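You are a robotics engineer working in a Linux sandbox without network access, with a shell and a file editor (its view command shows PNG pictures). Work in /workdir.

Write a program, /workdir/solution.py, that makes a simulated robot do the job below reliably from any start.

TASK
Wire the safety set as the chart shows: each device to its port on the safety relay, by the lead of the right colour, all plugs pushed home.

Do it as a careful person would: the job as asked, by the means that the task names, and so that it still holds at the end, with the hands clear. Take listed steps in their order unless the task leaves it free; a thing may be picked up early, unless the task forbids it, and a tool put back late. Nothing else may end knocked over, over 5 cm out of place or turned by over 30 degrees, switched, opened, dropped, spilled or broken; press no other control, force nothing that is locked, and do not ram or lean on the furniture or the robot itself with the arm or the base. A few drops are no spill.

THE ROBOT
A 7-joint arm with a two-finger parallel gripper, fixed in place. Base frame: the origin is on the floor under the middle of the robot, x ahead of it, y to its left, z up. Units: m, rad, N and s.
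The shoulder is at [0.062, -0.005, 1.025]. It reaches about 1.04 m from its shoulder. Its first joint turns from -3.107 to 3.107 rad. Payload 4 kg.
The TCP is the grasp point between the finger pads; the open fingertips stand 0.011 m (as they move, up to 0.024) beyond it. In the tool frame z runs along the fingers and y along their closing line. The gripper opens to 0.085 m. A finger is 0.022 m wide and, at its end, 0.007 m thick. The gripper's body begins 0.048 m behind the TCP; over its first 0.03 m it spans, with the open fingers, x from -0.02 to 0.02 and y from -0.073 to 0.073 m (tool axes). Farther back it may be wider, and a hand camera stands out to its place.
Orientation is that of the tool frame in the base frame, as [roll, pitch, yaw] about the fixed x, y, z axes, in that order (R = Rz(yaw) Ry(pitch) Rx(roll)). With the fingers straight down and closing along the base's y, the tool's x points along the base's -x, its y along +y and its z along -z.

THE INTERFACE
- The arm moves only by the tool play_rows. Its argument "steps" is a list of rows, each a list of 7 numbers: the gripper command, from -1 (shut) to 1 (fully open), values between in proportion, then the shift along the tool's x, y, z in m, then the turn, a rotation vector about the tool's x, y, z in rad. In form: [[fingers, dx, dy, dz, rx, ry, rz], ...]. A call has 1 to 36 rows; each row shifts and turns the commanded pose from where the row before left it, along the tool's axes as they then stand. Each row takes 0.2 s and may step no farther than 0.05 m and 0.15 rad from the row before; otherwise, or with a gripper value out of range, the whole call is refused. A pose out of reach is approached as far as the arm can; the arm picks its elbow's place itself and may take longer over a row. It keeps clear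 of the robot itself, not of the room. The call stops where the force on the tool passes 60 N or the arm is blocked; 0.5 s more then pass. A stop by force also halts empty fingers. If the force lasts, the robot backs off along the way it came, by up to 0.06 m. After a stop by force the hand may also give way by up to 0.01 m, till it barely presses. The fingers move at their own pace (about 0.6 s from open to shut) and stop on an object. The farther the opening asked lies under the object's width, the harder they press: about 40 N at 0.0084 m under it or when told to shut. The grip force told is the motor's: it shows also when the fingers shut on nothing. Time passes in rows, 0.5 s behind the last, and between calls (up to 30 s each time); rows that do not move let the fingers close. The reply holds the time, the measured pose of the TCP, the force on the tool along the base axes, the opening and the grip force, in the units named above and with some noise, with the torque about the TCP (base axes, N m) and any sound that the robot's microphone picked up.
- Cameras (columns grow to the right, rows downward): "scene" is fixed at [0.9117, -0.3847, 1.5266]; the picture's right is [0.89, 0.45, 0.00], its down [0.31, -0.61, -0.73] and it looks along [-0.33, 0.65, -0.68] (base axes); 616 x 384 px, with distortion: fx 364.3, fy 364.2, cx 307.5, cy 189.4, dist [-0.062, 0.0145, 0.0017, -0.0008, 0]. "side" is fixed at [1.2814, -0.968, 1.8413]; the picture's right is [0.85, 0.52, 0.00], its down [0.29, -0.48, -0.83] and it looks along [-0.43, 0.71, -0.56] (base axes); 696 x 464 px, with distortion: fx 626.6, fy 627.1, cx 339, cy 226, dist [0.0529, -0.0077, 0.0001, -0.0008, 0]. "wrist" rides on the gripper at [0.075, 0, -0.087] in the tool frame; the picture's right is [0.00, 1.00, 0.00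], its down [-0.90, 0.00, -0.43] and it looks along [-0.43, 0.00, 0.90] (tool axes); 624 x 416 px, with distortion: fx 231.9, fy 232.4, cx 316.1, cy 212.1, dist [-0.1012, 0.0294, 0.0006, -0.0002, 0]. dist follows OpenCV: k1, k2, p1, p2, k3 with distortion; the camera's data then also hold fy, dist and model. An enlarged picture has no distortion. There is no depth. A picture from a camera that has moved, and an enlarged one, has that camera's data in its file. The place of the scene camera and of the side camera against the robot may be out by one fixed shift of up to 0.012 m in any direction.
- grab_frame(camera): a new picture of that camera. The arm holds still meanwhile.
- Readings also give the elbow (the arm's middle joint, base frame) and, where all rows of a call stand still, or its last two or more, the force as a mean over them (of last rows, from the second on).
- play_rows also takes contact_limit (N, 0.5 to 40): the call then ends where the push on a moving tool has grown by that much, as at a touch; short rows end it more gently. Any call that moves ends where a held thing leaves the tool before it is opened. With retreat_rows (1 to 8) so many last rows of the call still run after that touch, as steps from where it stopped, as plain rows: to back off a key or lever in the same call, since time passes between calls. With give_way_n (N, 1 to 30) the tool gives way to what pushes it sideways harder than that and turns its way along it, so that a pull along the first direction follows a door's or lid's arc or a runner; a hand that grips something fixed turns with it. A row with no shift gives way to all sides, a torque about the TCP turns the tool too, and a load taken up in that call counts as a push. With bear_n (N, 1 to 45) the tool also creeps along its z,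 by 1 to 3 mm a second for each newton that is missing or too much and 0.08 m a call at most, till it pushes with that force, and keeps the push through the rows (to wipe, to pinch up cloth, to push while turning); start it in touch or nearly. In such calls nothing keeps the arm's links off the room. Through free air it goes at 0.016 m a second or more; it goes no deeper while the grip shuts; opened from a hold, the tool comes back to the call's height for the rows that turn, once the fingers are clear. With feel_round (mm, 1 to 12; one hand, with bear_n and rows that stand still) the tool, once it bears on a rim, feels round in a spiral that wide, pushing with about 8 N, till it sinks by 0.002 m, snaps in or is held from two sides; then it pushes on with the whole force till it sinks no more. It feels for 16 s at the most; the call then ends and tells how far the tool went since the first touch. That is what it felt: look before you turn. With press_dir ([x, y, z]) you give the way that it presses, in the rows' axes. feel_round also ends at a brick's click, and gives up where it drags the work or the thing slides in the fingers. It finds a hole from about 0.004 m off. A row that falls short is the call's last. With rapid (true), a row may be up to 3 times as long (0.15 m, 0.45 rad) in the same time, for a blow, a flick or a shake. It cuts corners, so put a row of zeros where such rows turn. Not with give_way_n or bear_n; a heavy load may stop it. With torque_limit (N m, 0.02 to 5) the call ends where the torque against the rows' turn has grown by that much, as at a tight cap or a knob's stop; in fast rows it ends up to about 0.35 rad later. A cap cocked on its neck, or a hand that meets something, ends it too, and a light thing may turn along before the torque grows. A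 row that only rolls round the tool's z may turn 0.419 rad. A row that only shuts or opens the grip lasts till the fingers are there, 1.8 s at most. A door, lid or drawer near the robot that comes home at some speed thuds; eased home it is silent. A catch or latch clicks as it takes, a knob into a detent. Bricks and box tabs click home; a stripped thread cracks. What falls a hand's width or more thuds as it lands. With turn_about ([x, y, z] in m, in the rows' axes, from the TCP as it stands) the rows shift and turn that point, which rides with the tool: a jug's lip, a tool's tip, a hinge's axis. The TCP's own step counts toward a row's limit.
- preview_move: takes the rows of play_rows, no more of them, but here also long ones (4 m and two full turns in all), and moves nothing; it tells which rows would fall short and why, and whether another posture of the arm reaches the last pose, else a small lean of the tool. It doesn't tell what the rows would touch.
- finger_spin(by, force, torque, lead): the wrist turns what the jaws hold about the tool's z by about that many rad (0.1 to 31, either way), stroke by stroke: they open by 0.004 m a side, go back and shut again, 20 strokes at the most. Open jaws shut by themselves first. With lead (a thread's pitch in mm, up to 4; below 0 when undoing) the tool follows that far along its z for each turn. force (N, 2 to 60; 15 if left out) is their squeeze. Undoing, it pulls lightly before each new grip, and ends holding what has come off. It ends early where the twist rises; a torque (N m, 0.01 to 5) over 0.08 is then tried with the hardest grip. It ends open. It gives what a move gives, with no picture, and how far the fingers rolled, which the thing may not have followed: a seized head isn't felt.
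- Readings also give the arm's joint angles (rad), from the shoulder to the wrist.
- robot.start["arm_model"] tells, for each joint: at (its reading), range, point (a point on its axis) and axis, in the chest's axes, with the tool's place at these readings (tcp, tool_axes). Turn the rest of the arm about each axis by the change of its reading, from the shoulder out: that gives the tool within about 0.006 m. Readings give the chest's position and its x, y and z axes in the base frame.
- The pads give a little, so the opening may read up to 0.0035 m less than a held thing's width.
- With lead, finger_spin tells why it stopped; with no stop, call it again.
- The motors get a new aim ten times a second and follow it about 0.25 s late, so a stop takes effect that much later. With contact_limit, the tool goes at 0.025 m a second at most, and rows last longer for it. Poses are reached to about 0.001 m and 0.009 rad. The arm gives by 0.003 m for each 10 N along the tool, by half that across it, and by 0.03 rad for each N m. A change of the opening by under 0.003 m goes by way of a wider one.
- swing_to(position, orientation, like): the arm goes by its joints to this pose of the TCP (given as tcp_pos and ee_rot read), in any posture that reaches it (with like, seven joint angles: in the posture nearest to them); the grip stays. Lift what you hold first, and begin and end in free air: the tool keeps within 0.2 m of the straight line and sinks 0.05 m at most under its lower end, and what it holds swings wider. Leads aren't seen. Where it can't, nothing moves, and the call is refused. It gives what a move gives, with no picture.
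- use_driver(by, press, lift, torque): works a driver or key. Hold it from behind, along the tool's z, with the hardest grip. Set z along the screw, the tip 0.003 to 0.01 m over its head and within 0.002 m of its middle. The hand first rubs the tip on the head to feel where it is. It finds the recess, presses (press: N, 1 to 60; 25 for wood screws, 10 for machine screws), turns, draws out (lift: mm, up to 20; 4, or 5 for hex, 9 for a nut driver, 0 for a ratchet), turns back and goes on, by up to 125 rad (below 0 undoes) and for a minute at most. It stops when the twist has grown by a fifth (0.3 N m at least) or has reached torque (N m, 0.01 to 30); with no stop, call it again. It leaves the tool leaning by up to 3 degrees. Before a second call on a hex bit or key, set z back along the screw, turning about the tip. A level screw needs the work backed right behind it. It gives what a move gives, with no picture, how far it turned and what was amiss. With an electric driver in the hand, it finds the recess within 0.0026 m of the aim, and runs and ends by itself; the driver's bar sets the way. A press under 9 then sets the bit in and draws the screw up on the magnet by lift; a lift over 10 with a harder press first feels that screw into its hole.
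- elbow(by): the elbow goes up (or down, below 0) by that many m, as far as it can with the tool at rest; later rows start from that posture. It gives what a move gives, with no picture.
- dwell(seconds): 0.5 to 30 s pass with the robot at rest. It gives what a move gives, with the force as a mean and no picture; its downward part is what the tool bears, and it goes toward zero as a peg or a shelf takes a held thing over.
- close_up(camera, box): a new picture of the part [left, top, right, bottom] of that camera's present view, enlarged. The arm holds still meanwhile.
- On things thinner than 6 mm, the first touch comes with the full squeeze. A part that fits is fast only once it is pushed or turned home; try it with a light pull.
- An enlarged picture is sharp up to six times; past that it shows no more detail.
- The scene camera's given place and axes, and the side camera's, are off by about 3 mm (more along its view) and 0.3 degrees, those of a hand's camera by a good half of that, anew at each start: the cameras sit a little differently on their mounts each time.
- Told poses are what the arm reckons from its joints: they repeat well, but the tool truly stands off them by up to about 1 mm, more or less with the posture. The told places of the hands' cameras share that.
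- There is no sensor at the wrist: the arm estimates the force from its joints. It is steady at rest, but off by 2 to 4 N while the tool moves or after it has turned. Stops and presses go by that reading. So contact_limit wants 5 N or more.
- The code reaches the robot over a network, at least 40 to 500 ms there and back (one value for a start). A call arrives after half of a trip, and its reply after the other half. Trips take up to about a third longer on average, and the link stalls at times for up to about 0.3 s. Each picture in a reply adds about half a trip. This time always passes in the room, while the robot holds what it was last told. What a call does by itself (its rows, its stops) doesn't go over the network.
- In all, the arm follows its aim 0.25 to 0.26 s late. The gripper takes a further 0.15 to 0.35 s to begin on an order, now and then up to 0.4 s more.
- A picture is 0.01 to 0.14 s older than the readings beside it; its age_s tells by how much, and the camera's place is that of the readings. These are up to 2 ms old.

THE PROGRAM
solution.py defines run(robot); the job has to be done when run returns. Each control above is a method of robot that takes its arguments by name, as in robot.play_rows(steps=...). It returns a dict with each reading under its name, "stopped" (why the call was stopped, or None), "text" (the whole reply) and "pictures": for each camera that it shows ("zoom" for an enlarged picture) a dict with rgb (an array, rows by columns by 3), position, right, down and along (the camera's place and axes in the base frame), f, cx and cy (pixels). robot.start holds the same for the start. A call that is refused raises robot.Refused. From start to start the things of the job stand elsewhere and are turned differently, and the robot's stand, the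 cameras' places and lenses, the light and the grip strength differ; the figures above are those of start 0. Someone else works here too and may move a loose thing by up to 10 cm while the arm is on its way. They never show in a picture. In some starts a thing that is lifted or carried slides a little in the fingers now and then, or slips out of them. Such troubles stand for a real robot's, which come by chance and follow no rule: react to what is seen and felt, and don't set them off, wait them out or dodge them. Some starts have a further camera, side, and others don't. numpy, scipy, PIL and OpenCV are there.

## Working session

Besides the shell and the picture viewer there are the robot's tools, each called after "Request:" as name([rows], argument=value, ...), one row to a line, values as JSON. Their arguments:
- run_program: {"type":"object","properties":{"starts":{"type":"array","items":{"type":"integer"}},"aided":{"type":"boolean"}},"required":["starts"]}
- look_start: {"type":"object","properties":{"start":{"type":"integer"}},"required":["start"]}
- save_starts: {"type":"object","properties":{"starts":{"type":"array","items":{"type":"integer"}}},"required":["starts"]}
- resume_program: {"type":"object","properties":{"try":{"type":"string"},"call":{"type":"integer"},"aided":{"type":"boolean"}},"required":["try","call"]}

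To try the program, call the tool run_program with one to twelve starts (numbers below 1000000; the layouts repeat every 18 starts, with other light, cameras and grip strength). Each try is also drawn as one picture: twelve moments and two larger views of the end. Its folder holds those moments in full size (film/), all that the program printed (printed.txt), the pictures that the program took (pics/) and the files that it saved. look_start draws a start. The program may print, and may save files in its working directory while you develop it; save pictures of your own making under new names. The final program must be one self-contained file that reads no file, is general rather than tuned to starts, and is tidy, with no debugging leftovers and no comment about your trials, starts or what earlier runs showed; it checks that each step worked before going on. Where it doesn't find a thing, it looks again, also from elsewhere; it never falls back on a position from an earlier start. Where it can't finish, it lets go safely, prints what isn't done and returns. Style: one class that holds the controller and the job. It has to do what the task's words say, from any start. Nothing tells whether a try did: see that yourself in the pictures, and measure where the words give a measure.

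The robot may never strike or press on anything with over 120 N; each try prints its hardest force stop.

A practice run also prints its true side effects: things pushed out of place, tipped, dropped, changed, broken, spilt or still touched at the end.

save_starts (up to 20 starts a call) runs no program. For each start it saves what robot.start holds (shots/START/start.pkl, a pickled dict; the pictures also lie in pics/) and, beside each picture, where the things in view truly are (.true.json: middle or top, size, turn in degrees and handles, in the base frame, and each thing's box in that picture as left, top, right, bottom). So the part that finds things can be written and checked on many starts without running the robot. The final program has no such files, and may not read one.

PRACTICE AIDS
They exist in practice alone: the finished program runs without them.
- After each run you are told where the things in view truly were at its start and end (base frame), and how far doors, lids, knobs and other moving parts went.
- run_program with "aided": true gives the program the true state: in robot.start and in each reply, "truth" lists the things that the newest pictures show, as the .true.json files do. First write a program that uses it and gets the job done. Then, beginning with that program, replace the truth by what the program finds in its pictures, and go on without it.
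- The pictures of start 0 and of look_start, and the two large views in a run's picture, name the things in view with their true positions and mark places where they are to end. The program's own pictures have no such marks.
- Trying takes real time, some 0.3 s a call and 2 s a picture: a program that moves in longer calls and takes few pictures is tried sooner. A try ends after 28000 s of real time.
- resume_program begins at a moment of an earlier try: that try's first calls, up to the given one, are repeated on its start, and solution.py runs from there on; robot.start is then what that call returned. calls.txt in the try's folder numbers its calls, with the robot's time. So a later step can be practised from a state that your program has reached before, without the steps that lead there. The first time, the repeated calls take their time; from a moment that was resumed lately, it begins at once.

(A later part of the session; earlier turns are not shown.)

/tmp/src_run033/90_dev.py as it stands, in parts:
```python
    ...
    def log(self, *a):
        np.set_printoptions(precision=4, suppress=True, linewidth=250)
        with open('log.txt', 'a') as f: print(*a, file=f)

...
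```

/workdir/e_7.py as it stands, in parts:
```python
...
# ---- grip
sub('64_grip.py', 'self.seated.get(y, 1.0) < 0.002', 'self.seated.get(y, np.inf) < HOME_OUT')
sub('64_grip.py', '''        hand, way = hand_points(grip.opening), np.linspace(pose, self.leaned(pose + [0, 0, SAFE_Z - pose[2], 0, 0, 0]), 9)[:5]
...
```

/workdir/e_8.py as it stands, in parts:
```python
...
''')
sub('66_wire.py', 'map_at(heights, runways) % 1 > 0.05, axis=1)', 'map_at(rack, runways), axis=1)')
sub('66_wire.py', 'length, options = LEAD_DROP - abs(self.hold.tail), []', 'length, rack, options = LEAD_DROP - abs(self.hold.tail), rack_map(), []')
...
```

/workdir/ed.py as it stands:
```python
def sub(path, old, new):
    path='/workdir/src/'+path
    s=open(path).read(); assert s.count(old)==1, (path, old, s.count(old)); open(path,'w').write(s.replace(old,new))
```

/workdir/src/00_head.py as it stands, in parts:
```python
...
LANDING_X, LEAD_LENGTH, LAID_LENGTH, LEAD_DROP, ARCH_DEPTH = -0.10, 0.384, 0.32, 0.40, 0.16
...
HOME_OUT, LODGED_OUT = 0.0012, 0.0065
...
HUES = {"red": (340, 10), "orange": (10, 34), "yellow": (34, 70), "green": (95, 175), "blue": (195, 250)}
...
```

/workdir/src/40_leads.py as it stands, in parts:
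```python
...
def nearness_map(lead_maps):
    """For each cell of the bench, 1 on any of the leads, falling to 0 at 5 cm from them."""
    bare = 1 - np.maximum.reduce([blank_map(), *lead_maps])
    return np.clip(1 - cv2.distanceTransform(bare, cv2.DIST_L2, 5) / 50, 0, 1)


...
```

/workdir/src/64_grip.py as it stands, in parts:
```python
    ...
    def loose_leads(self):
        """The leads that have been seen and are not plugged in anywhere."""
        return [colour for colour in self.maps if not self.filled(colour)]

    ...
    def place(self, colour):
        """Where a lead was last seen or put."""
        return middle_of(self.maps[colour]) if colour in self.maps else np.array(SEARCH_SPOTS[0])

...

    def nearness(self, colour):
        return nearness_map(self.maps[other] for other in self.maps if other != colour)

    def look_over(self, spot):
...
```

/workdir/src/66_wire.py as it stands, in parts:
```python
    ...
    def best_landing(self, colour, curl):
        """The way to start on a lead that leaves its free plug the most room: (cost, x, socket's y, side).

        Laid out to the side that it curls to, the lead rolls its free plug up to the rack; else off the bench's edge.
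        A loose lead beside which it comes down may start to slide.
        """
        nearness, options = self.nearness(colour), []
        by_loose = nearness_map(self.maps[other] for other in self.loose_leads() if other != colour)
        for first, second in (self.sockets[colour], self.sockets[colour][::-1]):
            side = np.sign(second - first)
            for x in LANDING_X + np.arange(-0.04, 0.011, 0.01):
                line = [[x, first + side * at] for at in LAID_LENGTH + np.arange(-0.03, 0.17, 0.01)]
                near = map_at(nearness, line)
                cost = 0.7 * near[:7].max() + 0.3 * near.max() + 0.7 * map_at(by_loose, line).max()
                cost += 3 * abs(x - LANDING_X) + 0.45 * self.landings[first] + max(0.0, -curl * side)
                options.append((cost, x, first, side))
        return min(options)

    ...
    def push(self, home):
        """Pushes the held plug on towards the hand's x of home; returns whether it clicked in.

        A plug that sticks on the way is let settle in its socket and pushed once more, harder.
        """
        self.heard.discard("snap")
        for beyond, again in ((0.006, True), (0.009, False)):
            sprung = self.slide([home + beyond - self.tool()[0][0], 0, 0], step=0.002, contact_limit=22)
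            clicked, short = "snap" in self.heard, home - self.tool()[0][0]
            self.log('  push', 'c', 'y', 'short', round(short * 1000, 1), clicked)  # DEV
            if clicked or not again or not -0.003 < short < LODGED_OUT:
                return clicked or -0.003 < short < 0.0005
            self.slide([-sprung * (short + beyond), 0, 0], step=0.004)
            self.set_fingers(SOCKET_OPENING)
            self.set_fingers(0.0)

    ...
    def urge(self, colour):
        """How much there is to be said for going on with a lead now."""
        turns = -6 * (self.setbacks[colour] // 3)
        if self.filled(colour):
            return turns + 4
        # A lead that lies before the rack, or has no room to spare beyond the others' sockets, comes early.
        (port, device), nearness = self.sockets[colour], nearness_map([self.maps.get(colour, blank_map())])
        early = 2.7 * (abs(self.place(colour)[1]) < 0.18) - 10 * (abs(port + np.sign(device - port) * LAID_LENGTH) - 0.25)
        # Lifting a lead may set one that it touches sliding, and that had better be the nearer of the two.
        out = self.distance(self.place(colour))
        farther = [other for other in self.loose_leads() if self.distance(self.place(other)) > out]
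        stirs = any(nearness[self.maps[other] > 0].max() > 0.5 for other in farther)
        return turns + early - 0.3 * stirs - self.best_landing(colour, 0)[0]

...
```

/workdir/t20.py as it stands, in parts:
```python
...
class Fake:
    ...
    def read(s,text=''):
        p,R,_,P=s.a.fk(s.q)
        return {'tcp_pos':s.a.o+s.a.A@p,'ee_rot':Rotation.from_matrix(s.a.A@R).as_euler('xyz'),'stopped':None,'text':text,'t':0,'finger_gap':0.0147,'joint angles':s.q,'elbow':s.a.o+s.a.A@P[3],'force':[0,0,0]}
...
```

View /workdir/pics/m.png

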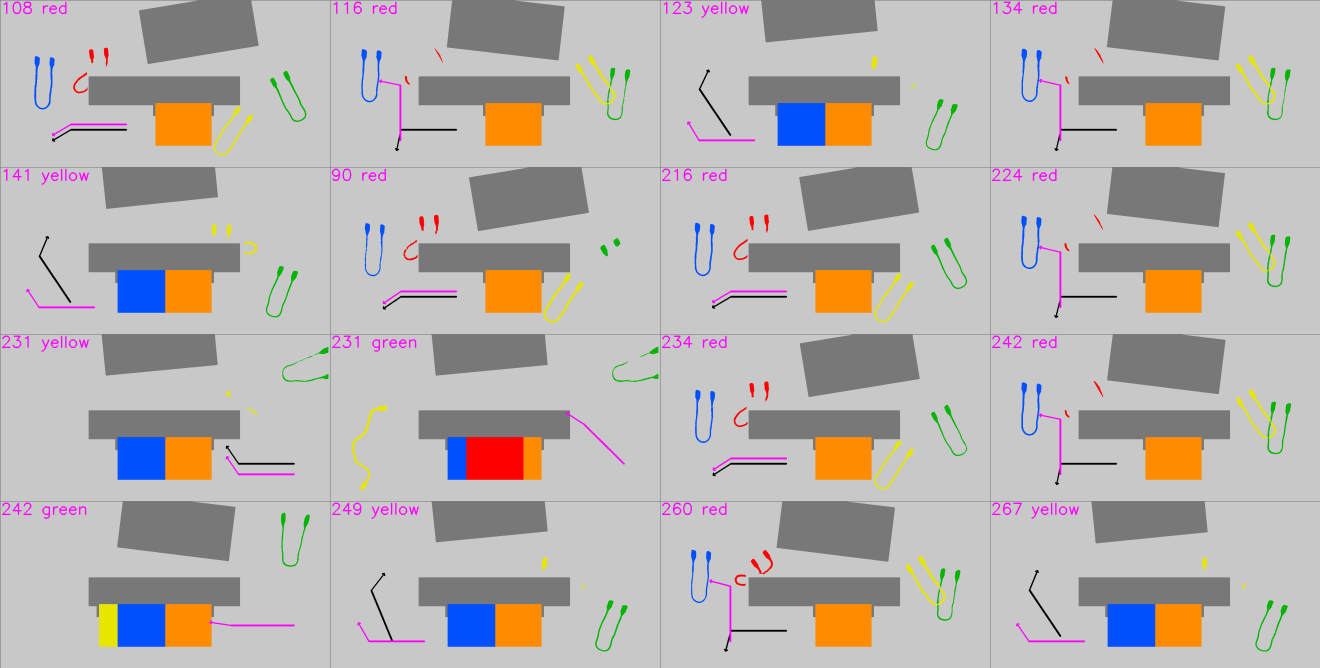

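```bash
cd /workdir && python3 - <<'E'
from ed import sub
sub('64_grip.py','''    def nearness(self, colour):
        return nearness_map(self.maps[other] for other in self.maps if other != colour)
''','''    def nearness(self, colour, leads=HUES):
        """The map of nearness to those of the leads that aren't of this colour."""
        return nearness_map(self.maps[other] for other in self.maps if other in leads and other != colour)
''')
sub('66_wire.py','''        nearness, options = self.nearness(colour), []
        by_loose = nearness_map(self.maps[other] for other in self.loose_leads() if other != colour)
''','''        nearness, by_loose, options = self.nearness(colour), self.nearness(colour, self.loose_leads()), []
''')
E
./build.sh && python3 t32.py
```

```text
28 108 0 red veer 0.54 [-0.1, 0.11] 1.57 1.54 | [-0.12, 0.44] -1.37 1.65 |
28 116 8 red veer 1.37 [-0.1, 0.11] 1.57 1.46 | [-0.14, 0.41] -1.57 1.29 |
28 123 15 yellow veer -1.03 [-0.12, 0.32] 0.59 1.65 | [-0.14, 0.23] 1.57 1.48 |
28 134 8 red veer 1.35 [-0.1, 0.11] 1.57 1.46 | [-0.14, 0.41] -1.57 1.29 |
28 141 15 yellow veer -0.99 [-0.12, 0.32] 0.59 1.66 | [-0.14, 0.23] 1.57 1.49 |
28 90 0 red veer 0.59 [-0.1, 0.11] 1.57 1.54 | [-0.12, 0.44] -1.37 1.61 |
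30 216 0 red veer 0.54 [-0.1, 0.11] 1.57 1.54 | [-0.12, 0.44] -1.37 1.66 |
30 224 8 red veer 1.33 [-0.1, 0.11] 1.57 1.46 | [-0.14, 0.41] -1.57 1.29 |
30 231 15 yellow veer -0.97 [-0.1, -0.52] 1.57 1.21 | [-0.14, -0.52] 1.57 1.25 |
30 231 15 green veer 0.20 [-0.1, -0.52] 0.79 1.66 | [-0.1, -0.52] 0.79 1.63 |
33 234 0 red veer 0.57 [-0.1, 0.11] 1.57 1.54 | [-0.12, 0.44] -1.37 1.63 |
33 242 8 red veer 1.36 [-0.1, 0.11] 1.57 1.46 | [-0.14, 0.41] -1.57 1.29 |
33 242 8 green veer -0.15 [-0.08, -0.52] 1.57 1.25 | [-0.08, -0.52] 1.57 1.28 |
33 249 15 yellow veer -1.05 [-0.14, 0.35] 0.39 1.64 | [-0.14, 0.23] 1.57 1.48 |
33 260 8 red veer 1.32 [-0.1, 0.11] 1.57 1.46 | [-0.14, 0.41] -1.57 1.29 |
33 267 15 yellow veer -0.97 [-0.12, 0.32] 0.59 1.66 | [-0.14, 0.23] 1.57 1.50 |
```

```bash
cd /workdir && for s in 236 242 250 235; do echo "== $s"; W=250 ./L 33 $s; done; grep -n -E "standout|doubt" runs/033_start236/log.txt | tail -14
```

```text
== 236
 TOUCH [[0.0, 0.0, 0.82, 0.0, 0.0], [0.0, 0.0, 0.0, 0.0, 0.92], [1.0, 0.0, 0.0, 0.0, 0.0], [0.0, 1.0, 0.0,  [[0.46, 0.97, 0.65, 0.56, 0.48], [0.78, 0.47, 0.52, 0.99, 0.41], [0.98, 0.44, 0.61, 0.68, 0.34], [0. [[0.78, 0.49, 0.58, 0.38, 0.45], [0.59, 0
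122 orange: pick(-0.11,0.20,1.5 c-0.1) #31 first(-0.12 0.0 -1.0 0.06) h-0.4 push-0.7
198 orange: pick(-0.14,-0.31,-1.4 c1.0) #42 second(-0.21) h-0.5 push-0.8
256 red: pick(0.17,0.31,0.1 c1.0) #53 first(-0.1 -0.142 1.0 0.0) h0.7 push-0.6
331 red: pick(-0.09,0.02,0.6 o24 cable0.099 c-1.0) ~3.1 ~2.7 ~15.0 h11.5 ~15.0 h4.8 second(0.072) h4.8 push-1.4
406 blue: pick(-0.03,0.39,-0.0 c1.0) #77 first(-0.1 -0.036 1.0 0.0) h0.1 push-1.0
472 blue: pick(-0.10,0.11,0.5 cable0.084 c-1.0) ~3.1 ~2.7 ~14.3 h-3.1 second(0.142) h-2.8 push-0.5
534 yellow: pick(0.19,-0.38,0.3 t0.2 c1.0) #96 first(-0.1 0.036 1.0 0.0) h-1.1 push-0.6
598 yellow: NOGRIP pull(0.036) !!620  heard: pop first(-0.1 0.036 1.0 0.45) h-0.7 push-0.9
658 yellow: pick(-0.18,0.29,1.7 c-0.1) #109 second(0.212) h0.1 push-1.3
709 green: pick(0.11,-0.46,-0.3 t0.1 c-0.9) #116 first(-0.1 -0.072 -1.0 0.0) h-0.7 push-0.7
765 green: pick(-0.08,-0.24,5.6 t0.4 cable0.089 c1.0) ~3.1 ~3.1 ~15.3 h8.9 ~15.0 h0.6 second(-0.278) h1.2 push0.1 END 846.7 [] {'orange': (0), 'red': (0), 'blue': (0), 'yellow': (1),
== 242
 TOUCH
85 orange: pick(-0.08,-0.20,-1.5 c0.1) #27 first(-0.1 -0.21 1.0 0.0) h-2.2 push0.4
145 orange: pick(-0.12,0.10,1.3 c-1.0) #36 second(0.0) h0.8 push-0.3
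192 red: pick(0.08,0.28,4.6 t0.2 cable-0.192 lie-5.3) park([-0.1 0.11] 1.57 1.46)
254 red: pick(-0.11,0.22,2.8 c0.7) #54 first(-0.1 -0.142 1.0 0.0) h-0.2 push0.1
331 red: pick(-0.05,-0.05,1.9 o22 c1.0) not there 63 None
361 red: pick(-0.08,-0.14,2.4 o24 c0.0 SHALLOW) #70 second(0.072) h-0.4 push-0.8
426 blue: pick(0.19,0.40,-0.1 t0.2 c1.0) #79 first(-0.1 -0.036 1.0 0.0) h-1.2 push0.5
481 blue: pick(-0.06,0.17,0.9 cable0.074 c-0.9) ~2.8 ~9.2 ~14.8 h-2.8 second(0.142) h-2.2 push-0.6
533 yellow: pick(0.17,-0.40,0.6 o22 t0.2 c1.0) #94 first(-0.1 0.036 1.0 0.0) h-3. push0.3
592 yellow: pick(-0.08,0.16,0.4 o26 cable0.064 c-1.0) ~2.4 ~15.3 h20.4 ~14.8 h3.5 second(0.212) h3.4 push-0.9
644 green: pick(0.15,-0.52,5.1 t0.5 cable-0.164 lie-5.1) park([-0.08 -0.52] 1.57 1.25) slide#112green:[-0.0005,0.0068]
691 green: pick(-0.14,-0.29,1.5 o38 cable0.064 c-0.8) ~~ ~8.0 ~2.4 park([-0.14 0.32] 0.0 2.07) slide#115green:[0.0067,0.0028]
764 green: pick(-0.00,0.41,2.1 o38 cable0.059 c-1.0) not there 116 [0.0256 0.424 0.0021 1.9611 0. ] slide#118green:[0.0076,0.0014]
780 green: pick(0.13,0.39,1.5 o38 cable0.14 c-1.0) ~~ ~9.2 ~15.5 h-4.7 ~15.3 h18.3 ~15.3 h20.8 ~14.8 h-1.2 first(-0.1 -0.072 -1.0 0.0) h-0.9 push-0.3
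871 green: pick(-0.12,-0.35,-1.6 c-0.2) #128 second(-0.278) h-0.5 push0.5 END 934.9 [] {'orange': (0), 'red': (2), 'blue': (0), 'yellow': (0),
== 250
 TOUCH
102 orange: pick(-0.15,-0.20,-1.9 c-0.1) #29 first(-0.1 -0.21 1.0 1.04) h0.8 push-0.6
184 orange: NOGRIP pull(-0.21) !!204  heard: pop first(-0.1 -0.21 1.0 1.43) h0.4 push-0.1
261 orange: pick(-0.19,0.09,1.7 c-0.8) #54 second(0.0) h-0.8 push-0.8
326 red: pick(-0.03,0.23,0.5 o22 t0.3 c1.0) #65 first(-0.14 -0.142 1.0 0.52) h0.9 push-0.7
404 red: pick(-0.07,0.11,1.1 c-0.7) #76 second(0.072) h-0.7 push-0.8
464 blue: pick(0.06,0.42,0.4 c1.0) #87 first(-0.1 -0.036 1.0 0.0) h-0.3 push-0.2
533 blue: NOGRIP pull(-0.036) !!555  heard: pop first(-0.1 -0.036 1.0 0.45) h0.8 push-0.6
599 blue: pick(-0.08,0.18,0.9 cable0.059 c-1.0) ~2.9 ~14.9 h11.2 ~14.4 h-0.5 second(0.142) h-1.3 push-0.6
664 yellow: pick(-0.04,-0.39,0.4 c0.9) #115 first(-0.1 0.036 1.0 0.0) h0.3 push-0.7
727 yellow: pick(-0.09,0.19,0.4 cable0.139 c-1.0) ~~ ~8.4 ~14.9 h4. second(0.212) h3.6 push-0.7
792 green: pick(0.01,-0.45,5.5 cable0.059 c-0.9) ~~ ~2.4 ~2.4 park([-0.14 0.32] 0.0 2.2)
874 green: pick(-0.17,0.34,2.7 c-1.0) #135 first(-0.1 -0.072 -1.0 0.0) h-1.4 push-0.6
932 green: pick(-0.06,-0.34,-1.2 c0.2) #140 second(-0.278) h1.1 push-0.6 END 1000.7 [] {'orange': (1), 'red': (0), 'blue': (1), 'yellow': (0)
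== 235
 TOUCH [[0.0, 0.0, 0.77, 0.0, 0.0], [0.0, 0.0, 0.0, 0.0, 0.94], [1.0, 0.0, 0.0, 0.0, 0.0], [0.0, 1.0, 0.0,  [[0.5, 0.98, 0.66, 0.54, 0.44], [0.75, 0.48, 0.51, 0.99, 0.42], [0.98, 0.46, 0.6, 0.65, 0.34], [0.64 [[0.81, 0.53, 0.52, 0.4, 0.4], [0.61, 0.8
101 orange: pick(-0.12,-0.16,-1.6 c0.0) #27 first(-0.1 -0.21 1.0 0.0) h-2.5 push0.2
166 orange: pick(-0.12,0.10,1.3 c-1.0) #36 second(0.0) h-1.8 push0.0
221 red: pick(0.13,0.31,-0.2 c0.5) #47 first(-0.12 -0.142 1.0 0.06) h0.3 push-0.1
288 red: NOGRIP pull(-0.142) !!307  heard: pop first(-0.12 -0.142 1.0 0.51) h-0.8 push-0.7
352 red: pick(-0.12,0.10,1.1 c-1.0) #64 second(0.072) h-0.8 push-0.2
401 blue: pick(-0.03,0.37,-0.3 c1.0) #73 first(-0.1 -0.036 1.0 0.0) h0.4 push-0.5
460 blue: pick(-0.06,0.17,0.9 cable0.074 c-0.9) ~2.3 ~14.9 h18.4 ~14.9 h-1. second(0.142) h-1.3 push-0.1
515 yellow: pick(0.02,-0.39,-0.2 c1.0) #89 first(-0.1 0.036 1.0 0.0) h0.2 push0.3
571 yellow: NOGRIP pull(0.036) !!592  heard: pop first(-0.1 0.036 1.0 0.45) h-0.5 push-0.6
628 yellow: pick(-0.10,0.18,0.6 cable0.124 c-1.0) ~3.3 ~2.6 ~2.0 ~14.9 h7.7 ~14.9 h-0.9 second(0.212) h-1.6 push0.3
689 green: pick(0.03,-0.49,0.4 c-1.0) #111 first(-0.1 -0.072 -1.0 0.0) h0.4 push-0.4
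741 green: NOGRIP pull(-0.072) !!757  heard: pop first(-0.1 -0.072 -1.0 0.45) h-0.8 push0.2
790 green: NOGRIP pull(-0.072) !!806  heard: pop first(-0.1 -0.072 -1.0 0.9) h-0.9 push-0.6
839 green: NOGRIP pull(-0.072) !!856  heard: pop first(-0.1 -0.072 -1.0 1.35) h-0.7 push0.3
889 green: pick(-0.12,-0.35,-1.4 c0.4) #128 second(-0.278) h-0.6 push-0.4 END 952.6 [] {'orange': (0), 'red': (1), 'blue': (0), 'yellow': (1),
297:  standout 104 yellow 0.036 -1.0
323:  standout 111 yellow 0.212 -1.2
353:  standout 118 green -0.072 -0.2
385:  standout 125 green -0.278 0.7
390:  standout 126 yellow 0.212 -1.2
391:  standout 126 blue 0.142 -0.2
396:  standout 127 yellow 0.036 -0.5
397:  standout 127 blue -0.036 -0.2
398:  standout 127 red 0.072 -0.5
399:  standout 127 orange 0.0 -1.0
400:  standout 127 green -0.072 0.0
405:  standout 128 red -0.142 -1.0
406:  standout 128 orange -0.21 -0.5
407:  standout 128 green -0.278 1.0
```

```bash
cd /workdir && ls runs/033_start236 | grep -v "^v[0-9]" ; sed -n 376,386p runs/033_start236/log.txt | cut -c1-260; for d in runs/033_start* runs/030_start*; do echo -n "${d##*start} "; grep standout $d/log.txt | tail -10 | awk '{printf "%s ", $5}'; echo; done
```

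```text
calls.txt
film
film.png
log.txt
pics
printed.txt
solution.py
start.pkl
states.pkl
  . 123 804.9 [-0.0676 -0.2779  0.0969] err [ 0.5  0.1 -0.2] ang [ 0.002  0.398 -0.001] F [ 1.5  0.9 -1.5] gap 0.015 J [-1.6  0.9 -1.1  2.  -2.1 -0.6 -0. ]
  . 123 806.4 [-0.0581 -0.2778  0.0567] err [-0.4  0.2 -0.4] ang [0.002 0.398 0.002] F [ 0.4  2.7 -0.3] gap 0.015 J [-1.5  0.9 -1.   2.  -2.  -0.5 -0.1]
  held 124 [1.2 0.3 0.6 2.2 4.5] 0.98 socket
  . 124 808.1 [-0.0462 -0.2784  0.0565] err [ 0.6 -0.1 -0. ] ang [-0.006  0.398 -0.004] F [ 1.2  2.  -1.8] gap 0.015 J [-1.5  0.9 -1.   1.9 -2.  -0.5 -0.1]
  . 124 809.2 [-0.0463 -0.2784  0.0565] err [ 0.5 -0.1 -0. ] ang [-0.006  0.398 -0.004] F [ 1.3  1.8 -2. ] gap 0.015 J [-1.5  0.9 -1.   1.9 -2.  -0.5 -0.1]
  . 124 812.4 [-0.0319 -0.278   0.0569] err [-6.1  0.4  0.4] ang [-0.005  0.391 -0.   ] F [-8.2  3.4  4. ] gap 0.015 J [-1.4  1.  -1.   1.9 -2.  -0.5 -0.1] heard: snap
  push c y short 0.1 True
  . 124 814.6 [-0.0319 -0.2779  0.057 ] err [-0.   0.1  0.1] ang [-0.006  0.391 -0.001] F [0.2 0.8 1.3] gap 0.0218 J [-1.4  1.  -1.   1.9 -2.  -0.5 -0.1]
  . 124 816.4 [-0.0276 -0.2786  0.0951] err [ 4.3 -0.7  0.1] ang [-0.006  0.398 -0.006] F [-0.1  1.   1.5] gap 0.0218 J [-1.5  0.9 -1.1  1.9 -2.1 -0.6 -0.1]
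  standout 125 green -0.278 0.7
  . 125 818.8 [-0.0269 -0.2786  0.3102] err [0.7 0.  0.2] ang [-0.004  0.4   -0.005] F [-1.2 -0.5  2. ] gap 0.0218 J [-1.6  0.7 -1.4  1.5 -2.5 -1.1  0.2]
234 -0.8 -1.0 0.0 0.7 0.5 -0.2 -0.5 -0.2 -0.5 -0.8 
235 -0.5 -0.8 -0.8 -0.8 -0.2 -1.0 -0.5 -0.5 -0.5 -0.8 
236 -1.2 -0.2 -0.5 -0.2 -0.5 -1.0 0.0 -1.0 -0.5 1.0 
237 -0.5 -1.0 -0.2 0.5 0.3 -0.8 0.5 0.3 -0.8 -0.8 
240 -0.8 -0.8 -0.2 0.0 0.0 -0.8 -0.5 -0.5 -0.8 -0.8 
242 -0.8 -0.2 -1.0 -0.5 -0.2 -0.8 -0.5 -0.8 -0.5 -0.2 
244 -0.8 -0.5 -0.5 -0.2 -0.2 -0.8 -0.5 -1.0 -1.0 -0.8 
248 -0.5 -0.5 -0.2 -0.2 0.3 -0.8 -0.2 -0.5 -0.5 1.0 
249 -1.0 -0.8 -0.5 -0.5 -0.2 -0.8 0.0 -0.8 -0.8 -0.2 
250 -0.8 -0.2 -0.5 0.5 0.0 -0.5 0.3 -1.2 -1.2 -1.0 
260 -0.2 -0.8 -0.2 0.0 0.7 -0.2 -0.5 -0.2 -0.5 -0.8 
267 -0.2 -0.2 -0.5 0.0 -0.2 -0.2 0.0 -1.0 -0.8 -0.8 
216 -1.0 -1.0 -0.8 0.3 0.0 -1.0 -0.8 -0.8 -0.8 -1.0 
220 -0.8 -0.8 -0.8 -0.2 -0.2 -0.8 0.3 -0.5 -0.8 -0.5 
221 0.0 -0.2 -0.5 -0.5 0.0 -0.8 -0.8 -0.5 -0.5 -0.8 
222 -0.8 -0.8 0.7 -0.2 0.3 -0.8 0.0 -0.2 -0.5 -0.8 
223 -0.8 -0.2 0.0 0.0 -0.2 -0.8 -0.5 -1.0 -0.8 0.0 
224 -0.2 -0.2 -0.5 -0.5 -0.2 -0.2 0.0 -0.2 0.0 -0.2 
225 -0.8 -0.8 -0.8 -0.5 0.0 -0.8 -0.5 -0.5 -0.2 1.5 
227 0.0 0.0 0.3 -0.2 0.0 -0.8 -0.2 -0.5 -0.8 -0.5 
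228 -0.8 -0.5 -1.0 -0.2 -0.5 -1.0 -0.2 -0.2 -0.5 -0.8 
229 -0.2 -0.2 -0.5 -0.2 0.0 -0.8 -0.2 -0.8 -0.8 -0.8 
231 -1.2 -0.5 -1.2 0.0 -0.8 -1.2 -0.2 -1.2 -1.2 -0.8 
233 -1.0 -0.8 -0.8 -0.5 -0.5 -0.5 -0.5 -0.8 -0.8 -0.8 
```

```bash
cd /workdir && for r in 033_start248 030_start225 033_start260; do echo == $r; grep -B2 -A5 "push c y" runs/$r/log.txt | grep -B8 -E "standout [0-9]+ green -0.278" | tail -9 | cut -c1-200; done; cat > t33.py <<'E'
import glob,re,numpy as np,collections
D=collections.defaultdict(list)
for d in sorted(glob.glob('runs/028_start*')+glob.glob('runs/03[03]_start*')):
    L=open(d+'/log.txt').read().splitlines(); last={}; fin={}
    for n,l in enumerate(L):
        if 'push c y' in l:
            sh=float(l.split()[4]); tilt=float(re.search(r'ang \[([^]]*)\]',L[n-1]).group(1).split()[1]); F=np.array(re.search(r'F \[([^]]*)\]',L[n-1]).group(1).split(),float); F0=np.array(re.search(r'F \[([^]]*)\]',L[n-2]).group(1).split(),float); p=(sh,tilt,F-F0); fresh=True
        if l.strip().startswith('standout'):
            y=float(l.split()[3]); o=float(l.split()[4])
            if fresh: last[y]=(p,o); fresh=False
            else: fin[y]=o
    for y in fin:
        if y in last: D[y].append((d[5:],*last[y][0],last[y][1],fin[y]))
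for y,R in D.items():
    a=np.array([[r[1],r[4],r[5]] for r in R]); a=a[np.isfinite(a).all(1)]; med=np.median(a,0)
    print(y,len(R),'median',med,'sd',np.round(a.std(0),2))
    for r in R:
        if r[4]-med[1]>0.7 and r[5]-med[2]>0.7: print('     ',r[0],'short',r[1],'tilt',r[2],'dF',np.round(r[3],1),r[4],r[5])
E
python3 t33.py
```

```text
== 033_start248
STEP 784.2 green 
  . 118 786.6 [-0.0179 -0.0707  0.3109] err [-1.1  0.8  0.9] ang [-0.002 -0.023 -0.004] F [-1.1 -2.9 -0.2] gap 0.0224 J [ 0.1  0.7 -1.1  1.2 -2.5 -1.6 -0.3]
--
  . 122 812.8 [-0.0442 -0.2779  0.06  ] err [-0.4 -0.  -0.1] ang [ 0.016  0.286 -0.001] F [-2.2  1.3 -0.3] gap 0.015 J [-0.4  0.9 -0.9  1.8 -2.1 -0.7 -0.2]
  . 122 815.9 [-0.0292 -0.2788  0.0587] err [-6.4 -0.8 -1.3] ang [0.017 0.271 0.005] F [-10.3   1.6   0.9] gap 0.0147 J [-0.4  1.  -0.9  1.7 -2.2 -0.7 -0.2] heard: snap
  push c y short 0.4 True
  . 122 818.2 [-0.0291 -0.2788  0.0588] err [0.1 0.  0.1] ang [0.015 0.271 0.006] F [ 2.1  0.8 -0.4] gap 0.0217 J [-0.4  1.  -0.9  1.7 -2.2 -0.7 -0.2]
  . 122 819.8 [-0.0227 -0.2779  0.0972] err [6.4 0.9 2.2] ang [0.024 0.285 0.003] F [ 3.5  0.4 -0.8] gap 0.0217 J [-0.4  0.9 -1.   1.7 -2.2 -0.8 -0.1]
  standout 123 green -0.278 1.0
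== 030_start225
  push c y short 0.3 False
  . 136 837.9 [-0.0397 -0.2784  0.0541] err [ 6.6  0.1 -0.2] ang [ 0.027 -0.028 -0.002] F [ 1.   1.9 -1.1] gap 0.0147 J [-1.2  1.  -1.   1.6 -2.2 -1.1 -0. ] heard: snap
  . 136 839.7 [-0.0397 -0.2783  0.0551] err [-0.   0.1  1. ] ang [ 0.027 -0.028 -0.002] F [0.9 1.1 1.6] gap 0.0224 J [-1.2  1.  -1.   1.6 -2.2 -1.1 -0. ]
  . 136 841.5 [-0.0398 -0.2783  0.0551] err [-0.1 -0.   0. ] ang [ 0.027 -0.028 -0.002] F [1.2 1.8 1.4] gap 0.0147 J [-1.2  1.  -1.   1.6 -2.2 -1.1 -0. ]
  . 136 843.1 [-0.0394 -0.2784  0.0551] err [-5.7 -0.1  0. ] ang [ 0.027 -0.037 -0.001] F [-8.4  0.1  2.4] gap 0.0147 J [-1.2  1.  -1.   1.6 -2.2 -1.1 -0. ]
  push c y short -0.3 False
  . 136 845.3 [-0.0395 -0.2784  0.0551] err [-0.1 -0.   0. ] ang [ 0.025 -0.037 -0.002] F [-0.1 -1.6  0.6] gap 0.0224 J [-1.2  1.  -1.   1.6 -2.2 -1.1 -0. ]
  . 136 846.9 [-0.0345 -0.2785  0.0947] err [ 5.  -0.1 -0.3] ang [ 0.025 -0.028  0.001] F [-0.6 -2.  -1.5] gap 0.0224 J [-1.2  1.  -1.   1.5 -2.3 -1.2  0. ]
  standout 137 green -0.278 1.5
== 033_start260
  . 143 940.9 [-0.0151 -0.0721  0.3107] err [0.4 0.6 0.7] ang [-0.001 -0.052 -0.004] F [-0.7 -1.  -0.4] gap 0.0216 J [ 0.2  0.6 -0.8  1.1 -2.7 -1.6 -0.1]
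  . 143 944.5 [0.0132 0.4084 0.3094] err [ 1.  -0.2 -0.6] ang [ 0.608 -0.005  0.003] F [-0.8 -1.4  0.1] gap 0.0216 J [ 1.3  1.  -0.8  0.4 -2.4 -1.9 -0.2]
--
  . 149 984.1 [-0.0388 -0.2783  0.0555] err [0.2 0.1 0.5] ang [ 0.013 -0.016  0.003] F [-4.2  2.5 -1.9] gap 0.0149 J [-0.2  1.1 -0.9  1.3 -2.3 -1.1  0.1]
  . 149 987.2 [-0.0233 -0.279   0.0554] err [-5.3 -0.6 -0.1] ang [ 0.009 -0.024 -0.002] F [-13.    0.1   1.8] gap 0.0149 J [-0.2  1.1 -0.9  1.3 -2.3 -1.2  0.1] heard: snap
  push c y short -0.7 True
  . 149 989.7 [-0.0233 -0.279   0.0554] err [0. 0. 0.] ang [ 0.009 -0.024 -0.002] F [-1.6  0.7 -0.4] gap 0.0224 J [-0.2  1.1 -0.9  1.3 -2.3 -1.2  0.1]
  . 149 991.4 [-0.0182 -0.2783  0.0949] err [ 5.1  0.7 -0.1] ang [ 0.011 -0.017  0.   ] F [ 0.4 -0.2  0.3] gap 0.0224 J [-0.2  1.  -0.9  1.2 -2.4 -1.3  0.1]
  standout 150 green -0.278 -0.8
0.212 33 median [-0.6 -0.5 -0.8] sd [0.38 0.28 0.3 ]
0.142 33 median [-0.6 -0.5 -0.8] sd [0.32 0.27 0.32]
0.036 33 median [-0.5 -0.5 -0.5] sd [0.42 0.42 0.44]
      030_start222 short 0.8 tilt 0.374 dF [-13.5   0.3  -0.8] 1.0 0.7
      030_start227 short 0.3 tilt 0.279 dF [-15.1   0.6   6.1] 0.5 0.3
-0.036 34 median [-0.65 -0.5  -0.2 ] sd [0.52 0.35 0.36]
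      033_start234 short -0.4 tilt 0.272 dF [-10.7   1.3   2.7] 0.5 0.7
0.072 33 median [-0.5 -0.5  0. ] sd [0.35 0.26 0.31]
0.0 33 median [-0.3 -0.5 -0.8] sd [0.37 0.28 0.25]
-0.072 33 median [-0.5 -0.5 -0.5] sd [0.35 0.36 0.33]
      030_start220 short 0.0 tilt 0.276 dF [-10.3   0.1   4.2] 0.3 0.3
      033_start237 short 0.1 tilt 0.283 dF [-17.1  -2.    6.1] 0.5 0.5
-0.142 33 median [-0.4 -0.5 -0.5] sd [0.44 0.39 0.43]
      028_start75 short 1.0 tilt 0.251 dF [-8.  -0.2  0.7] 0.7 0.5
      033_start237 short 0.0 tilt 0.288 dF [-14.8  -2.6   6.6] 0.3 0.3
-0.21 33 median [-0.4 -0.5 -0.8] sd [0.37 0.41 0.35]
      028_start90 short 0.4 tilt 0.192 dF [-14.6  -1.6   2.3] 0.7 0.5
-0.278 33 median [-0.6 -0.5 -0.8] sd [0.48 0.58 0.61]
      030_start225 short -0.3 tilt -0.037 dF [-9.6 -1.7  1. ] 1.5 1.5
      033_start236 short 0.1 tilt 0.391 dF [-9.5  1.6  6. ] 0.7 1.0
      033_start248 short 0.4 tilt 0.271 dF [-8.1  0.3  1.2] 1.0 1.0
```

```bash
cd /workdir && python3 - <<'E'
from ed import sub
sub('66_wire.py','''        A plug that sticks on the way is let settle in its socket and pushed once more, harder.
''','''        A plug that sticks on the way, or just short of the end, is let settle in its socket and pushed once more.
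''')
sub('66_wire.py','''            if clicked or not again or not -0.003 < short < LODGED_OUT:
''','''            if clicked and short < -0.0001 or not again or not -0.003 < short < LODGED_OUT:
''')
sub('66_wire.py','''        early = 2.7 * (abs(self.place(colour)[1]) < 0.18) - 10 * (abs(port + np.sign(device - port) * LAID_LENGTH) - 0.25)
''','''        spare = abs(port + np.sign(device - port) * LAID_LENGTH) - 0.25
        early = 2.7 * (abs(self.place(colour)[1]) < 0.18) - 10 * spare
''')
E
./build.sh final && python3 chk.py 120 | tail -4; ./build.sh
```

```text
unused globals set()
undefined attrs set()
unused set()
long lines []
```

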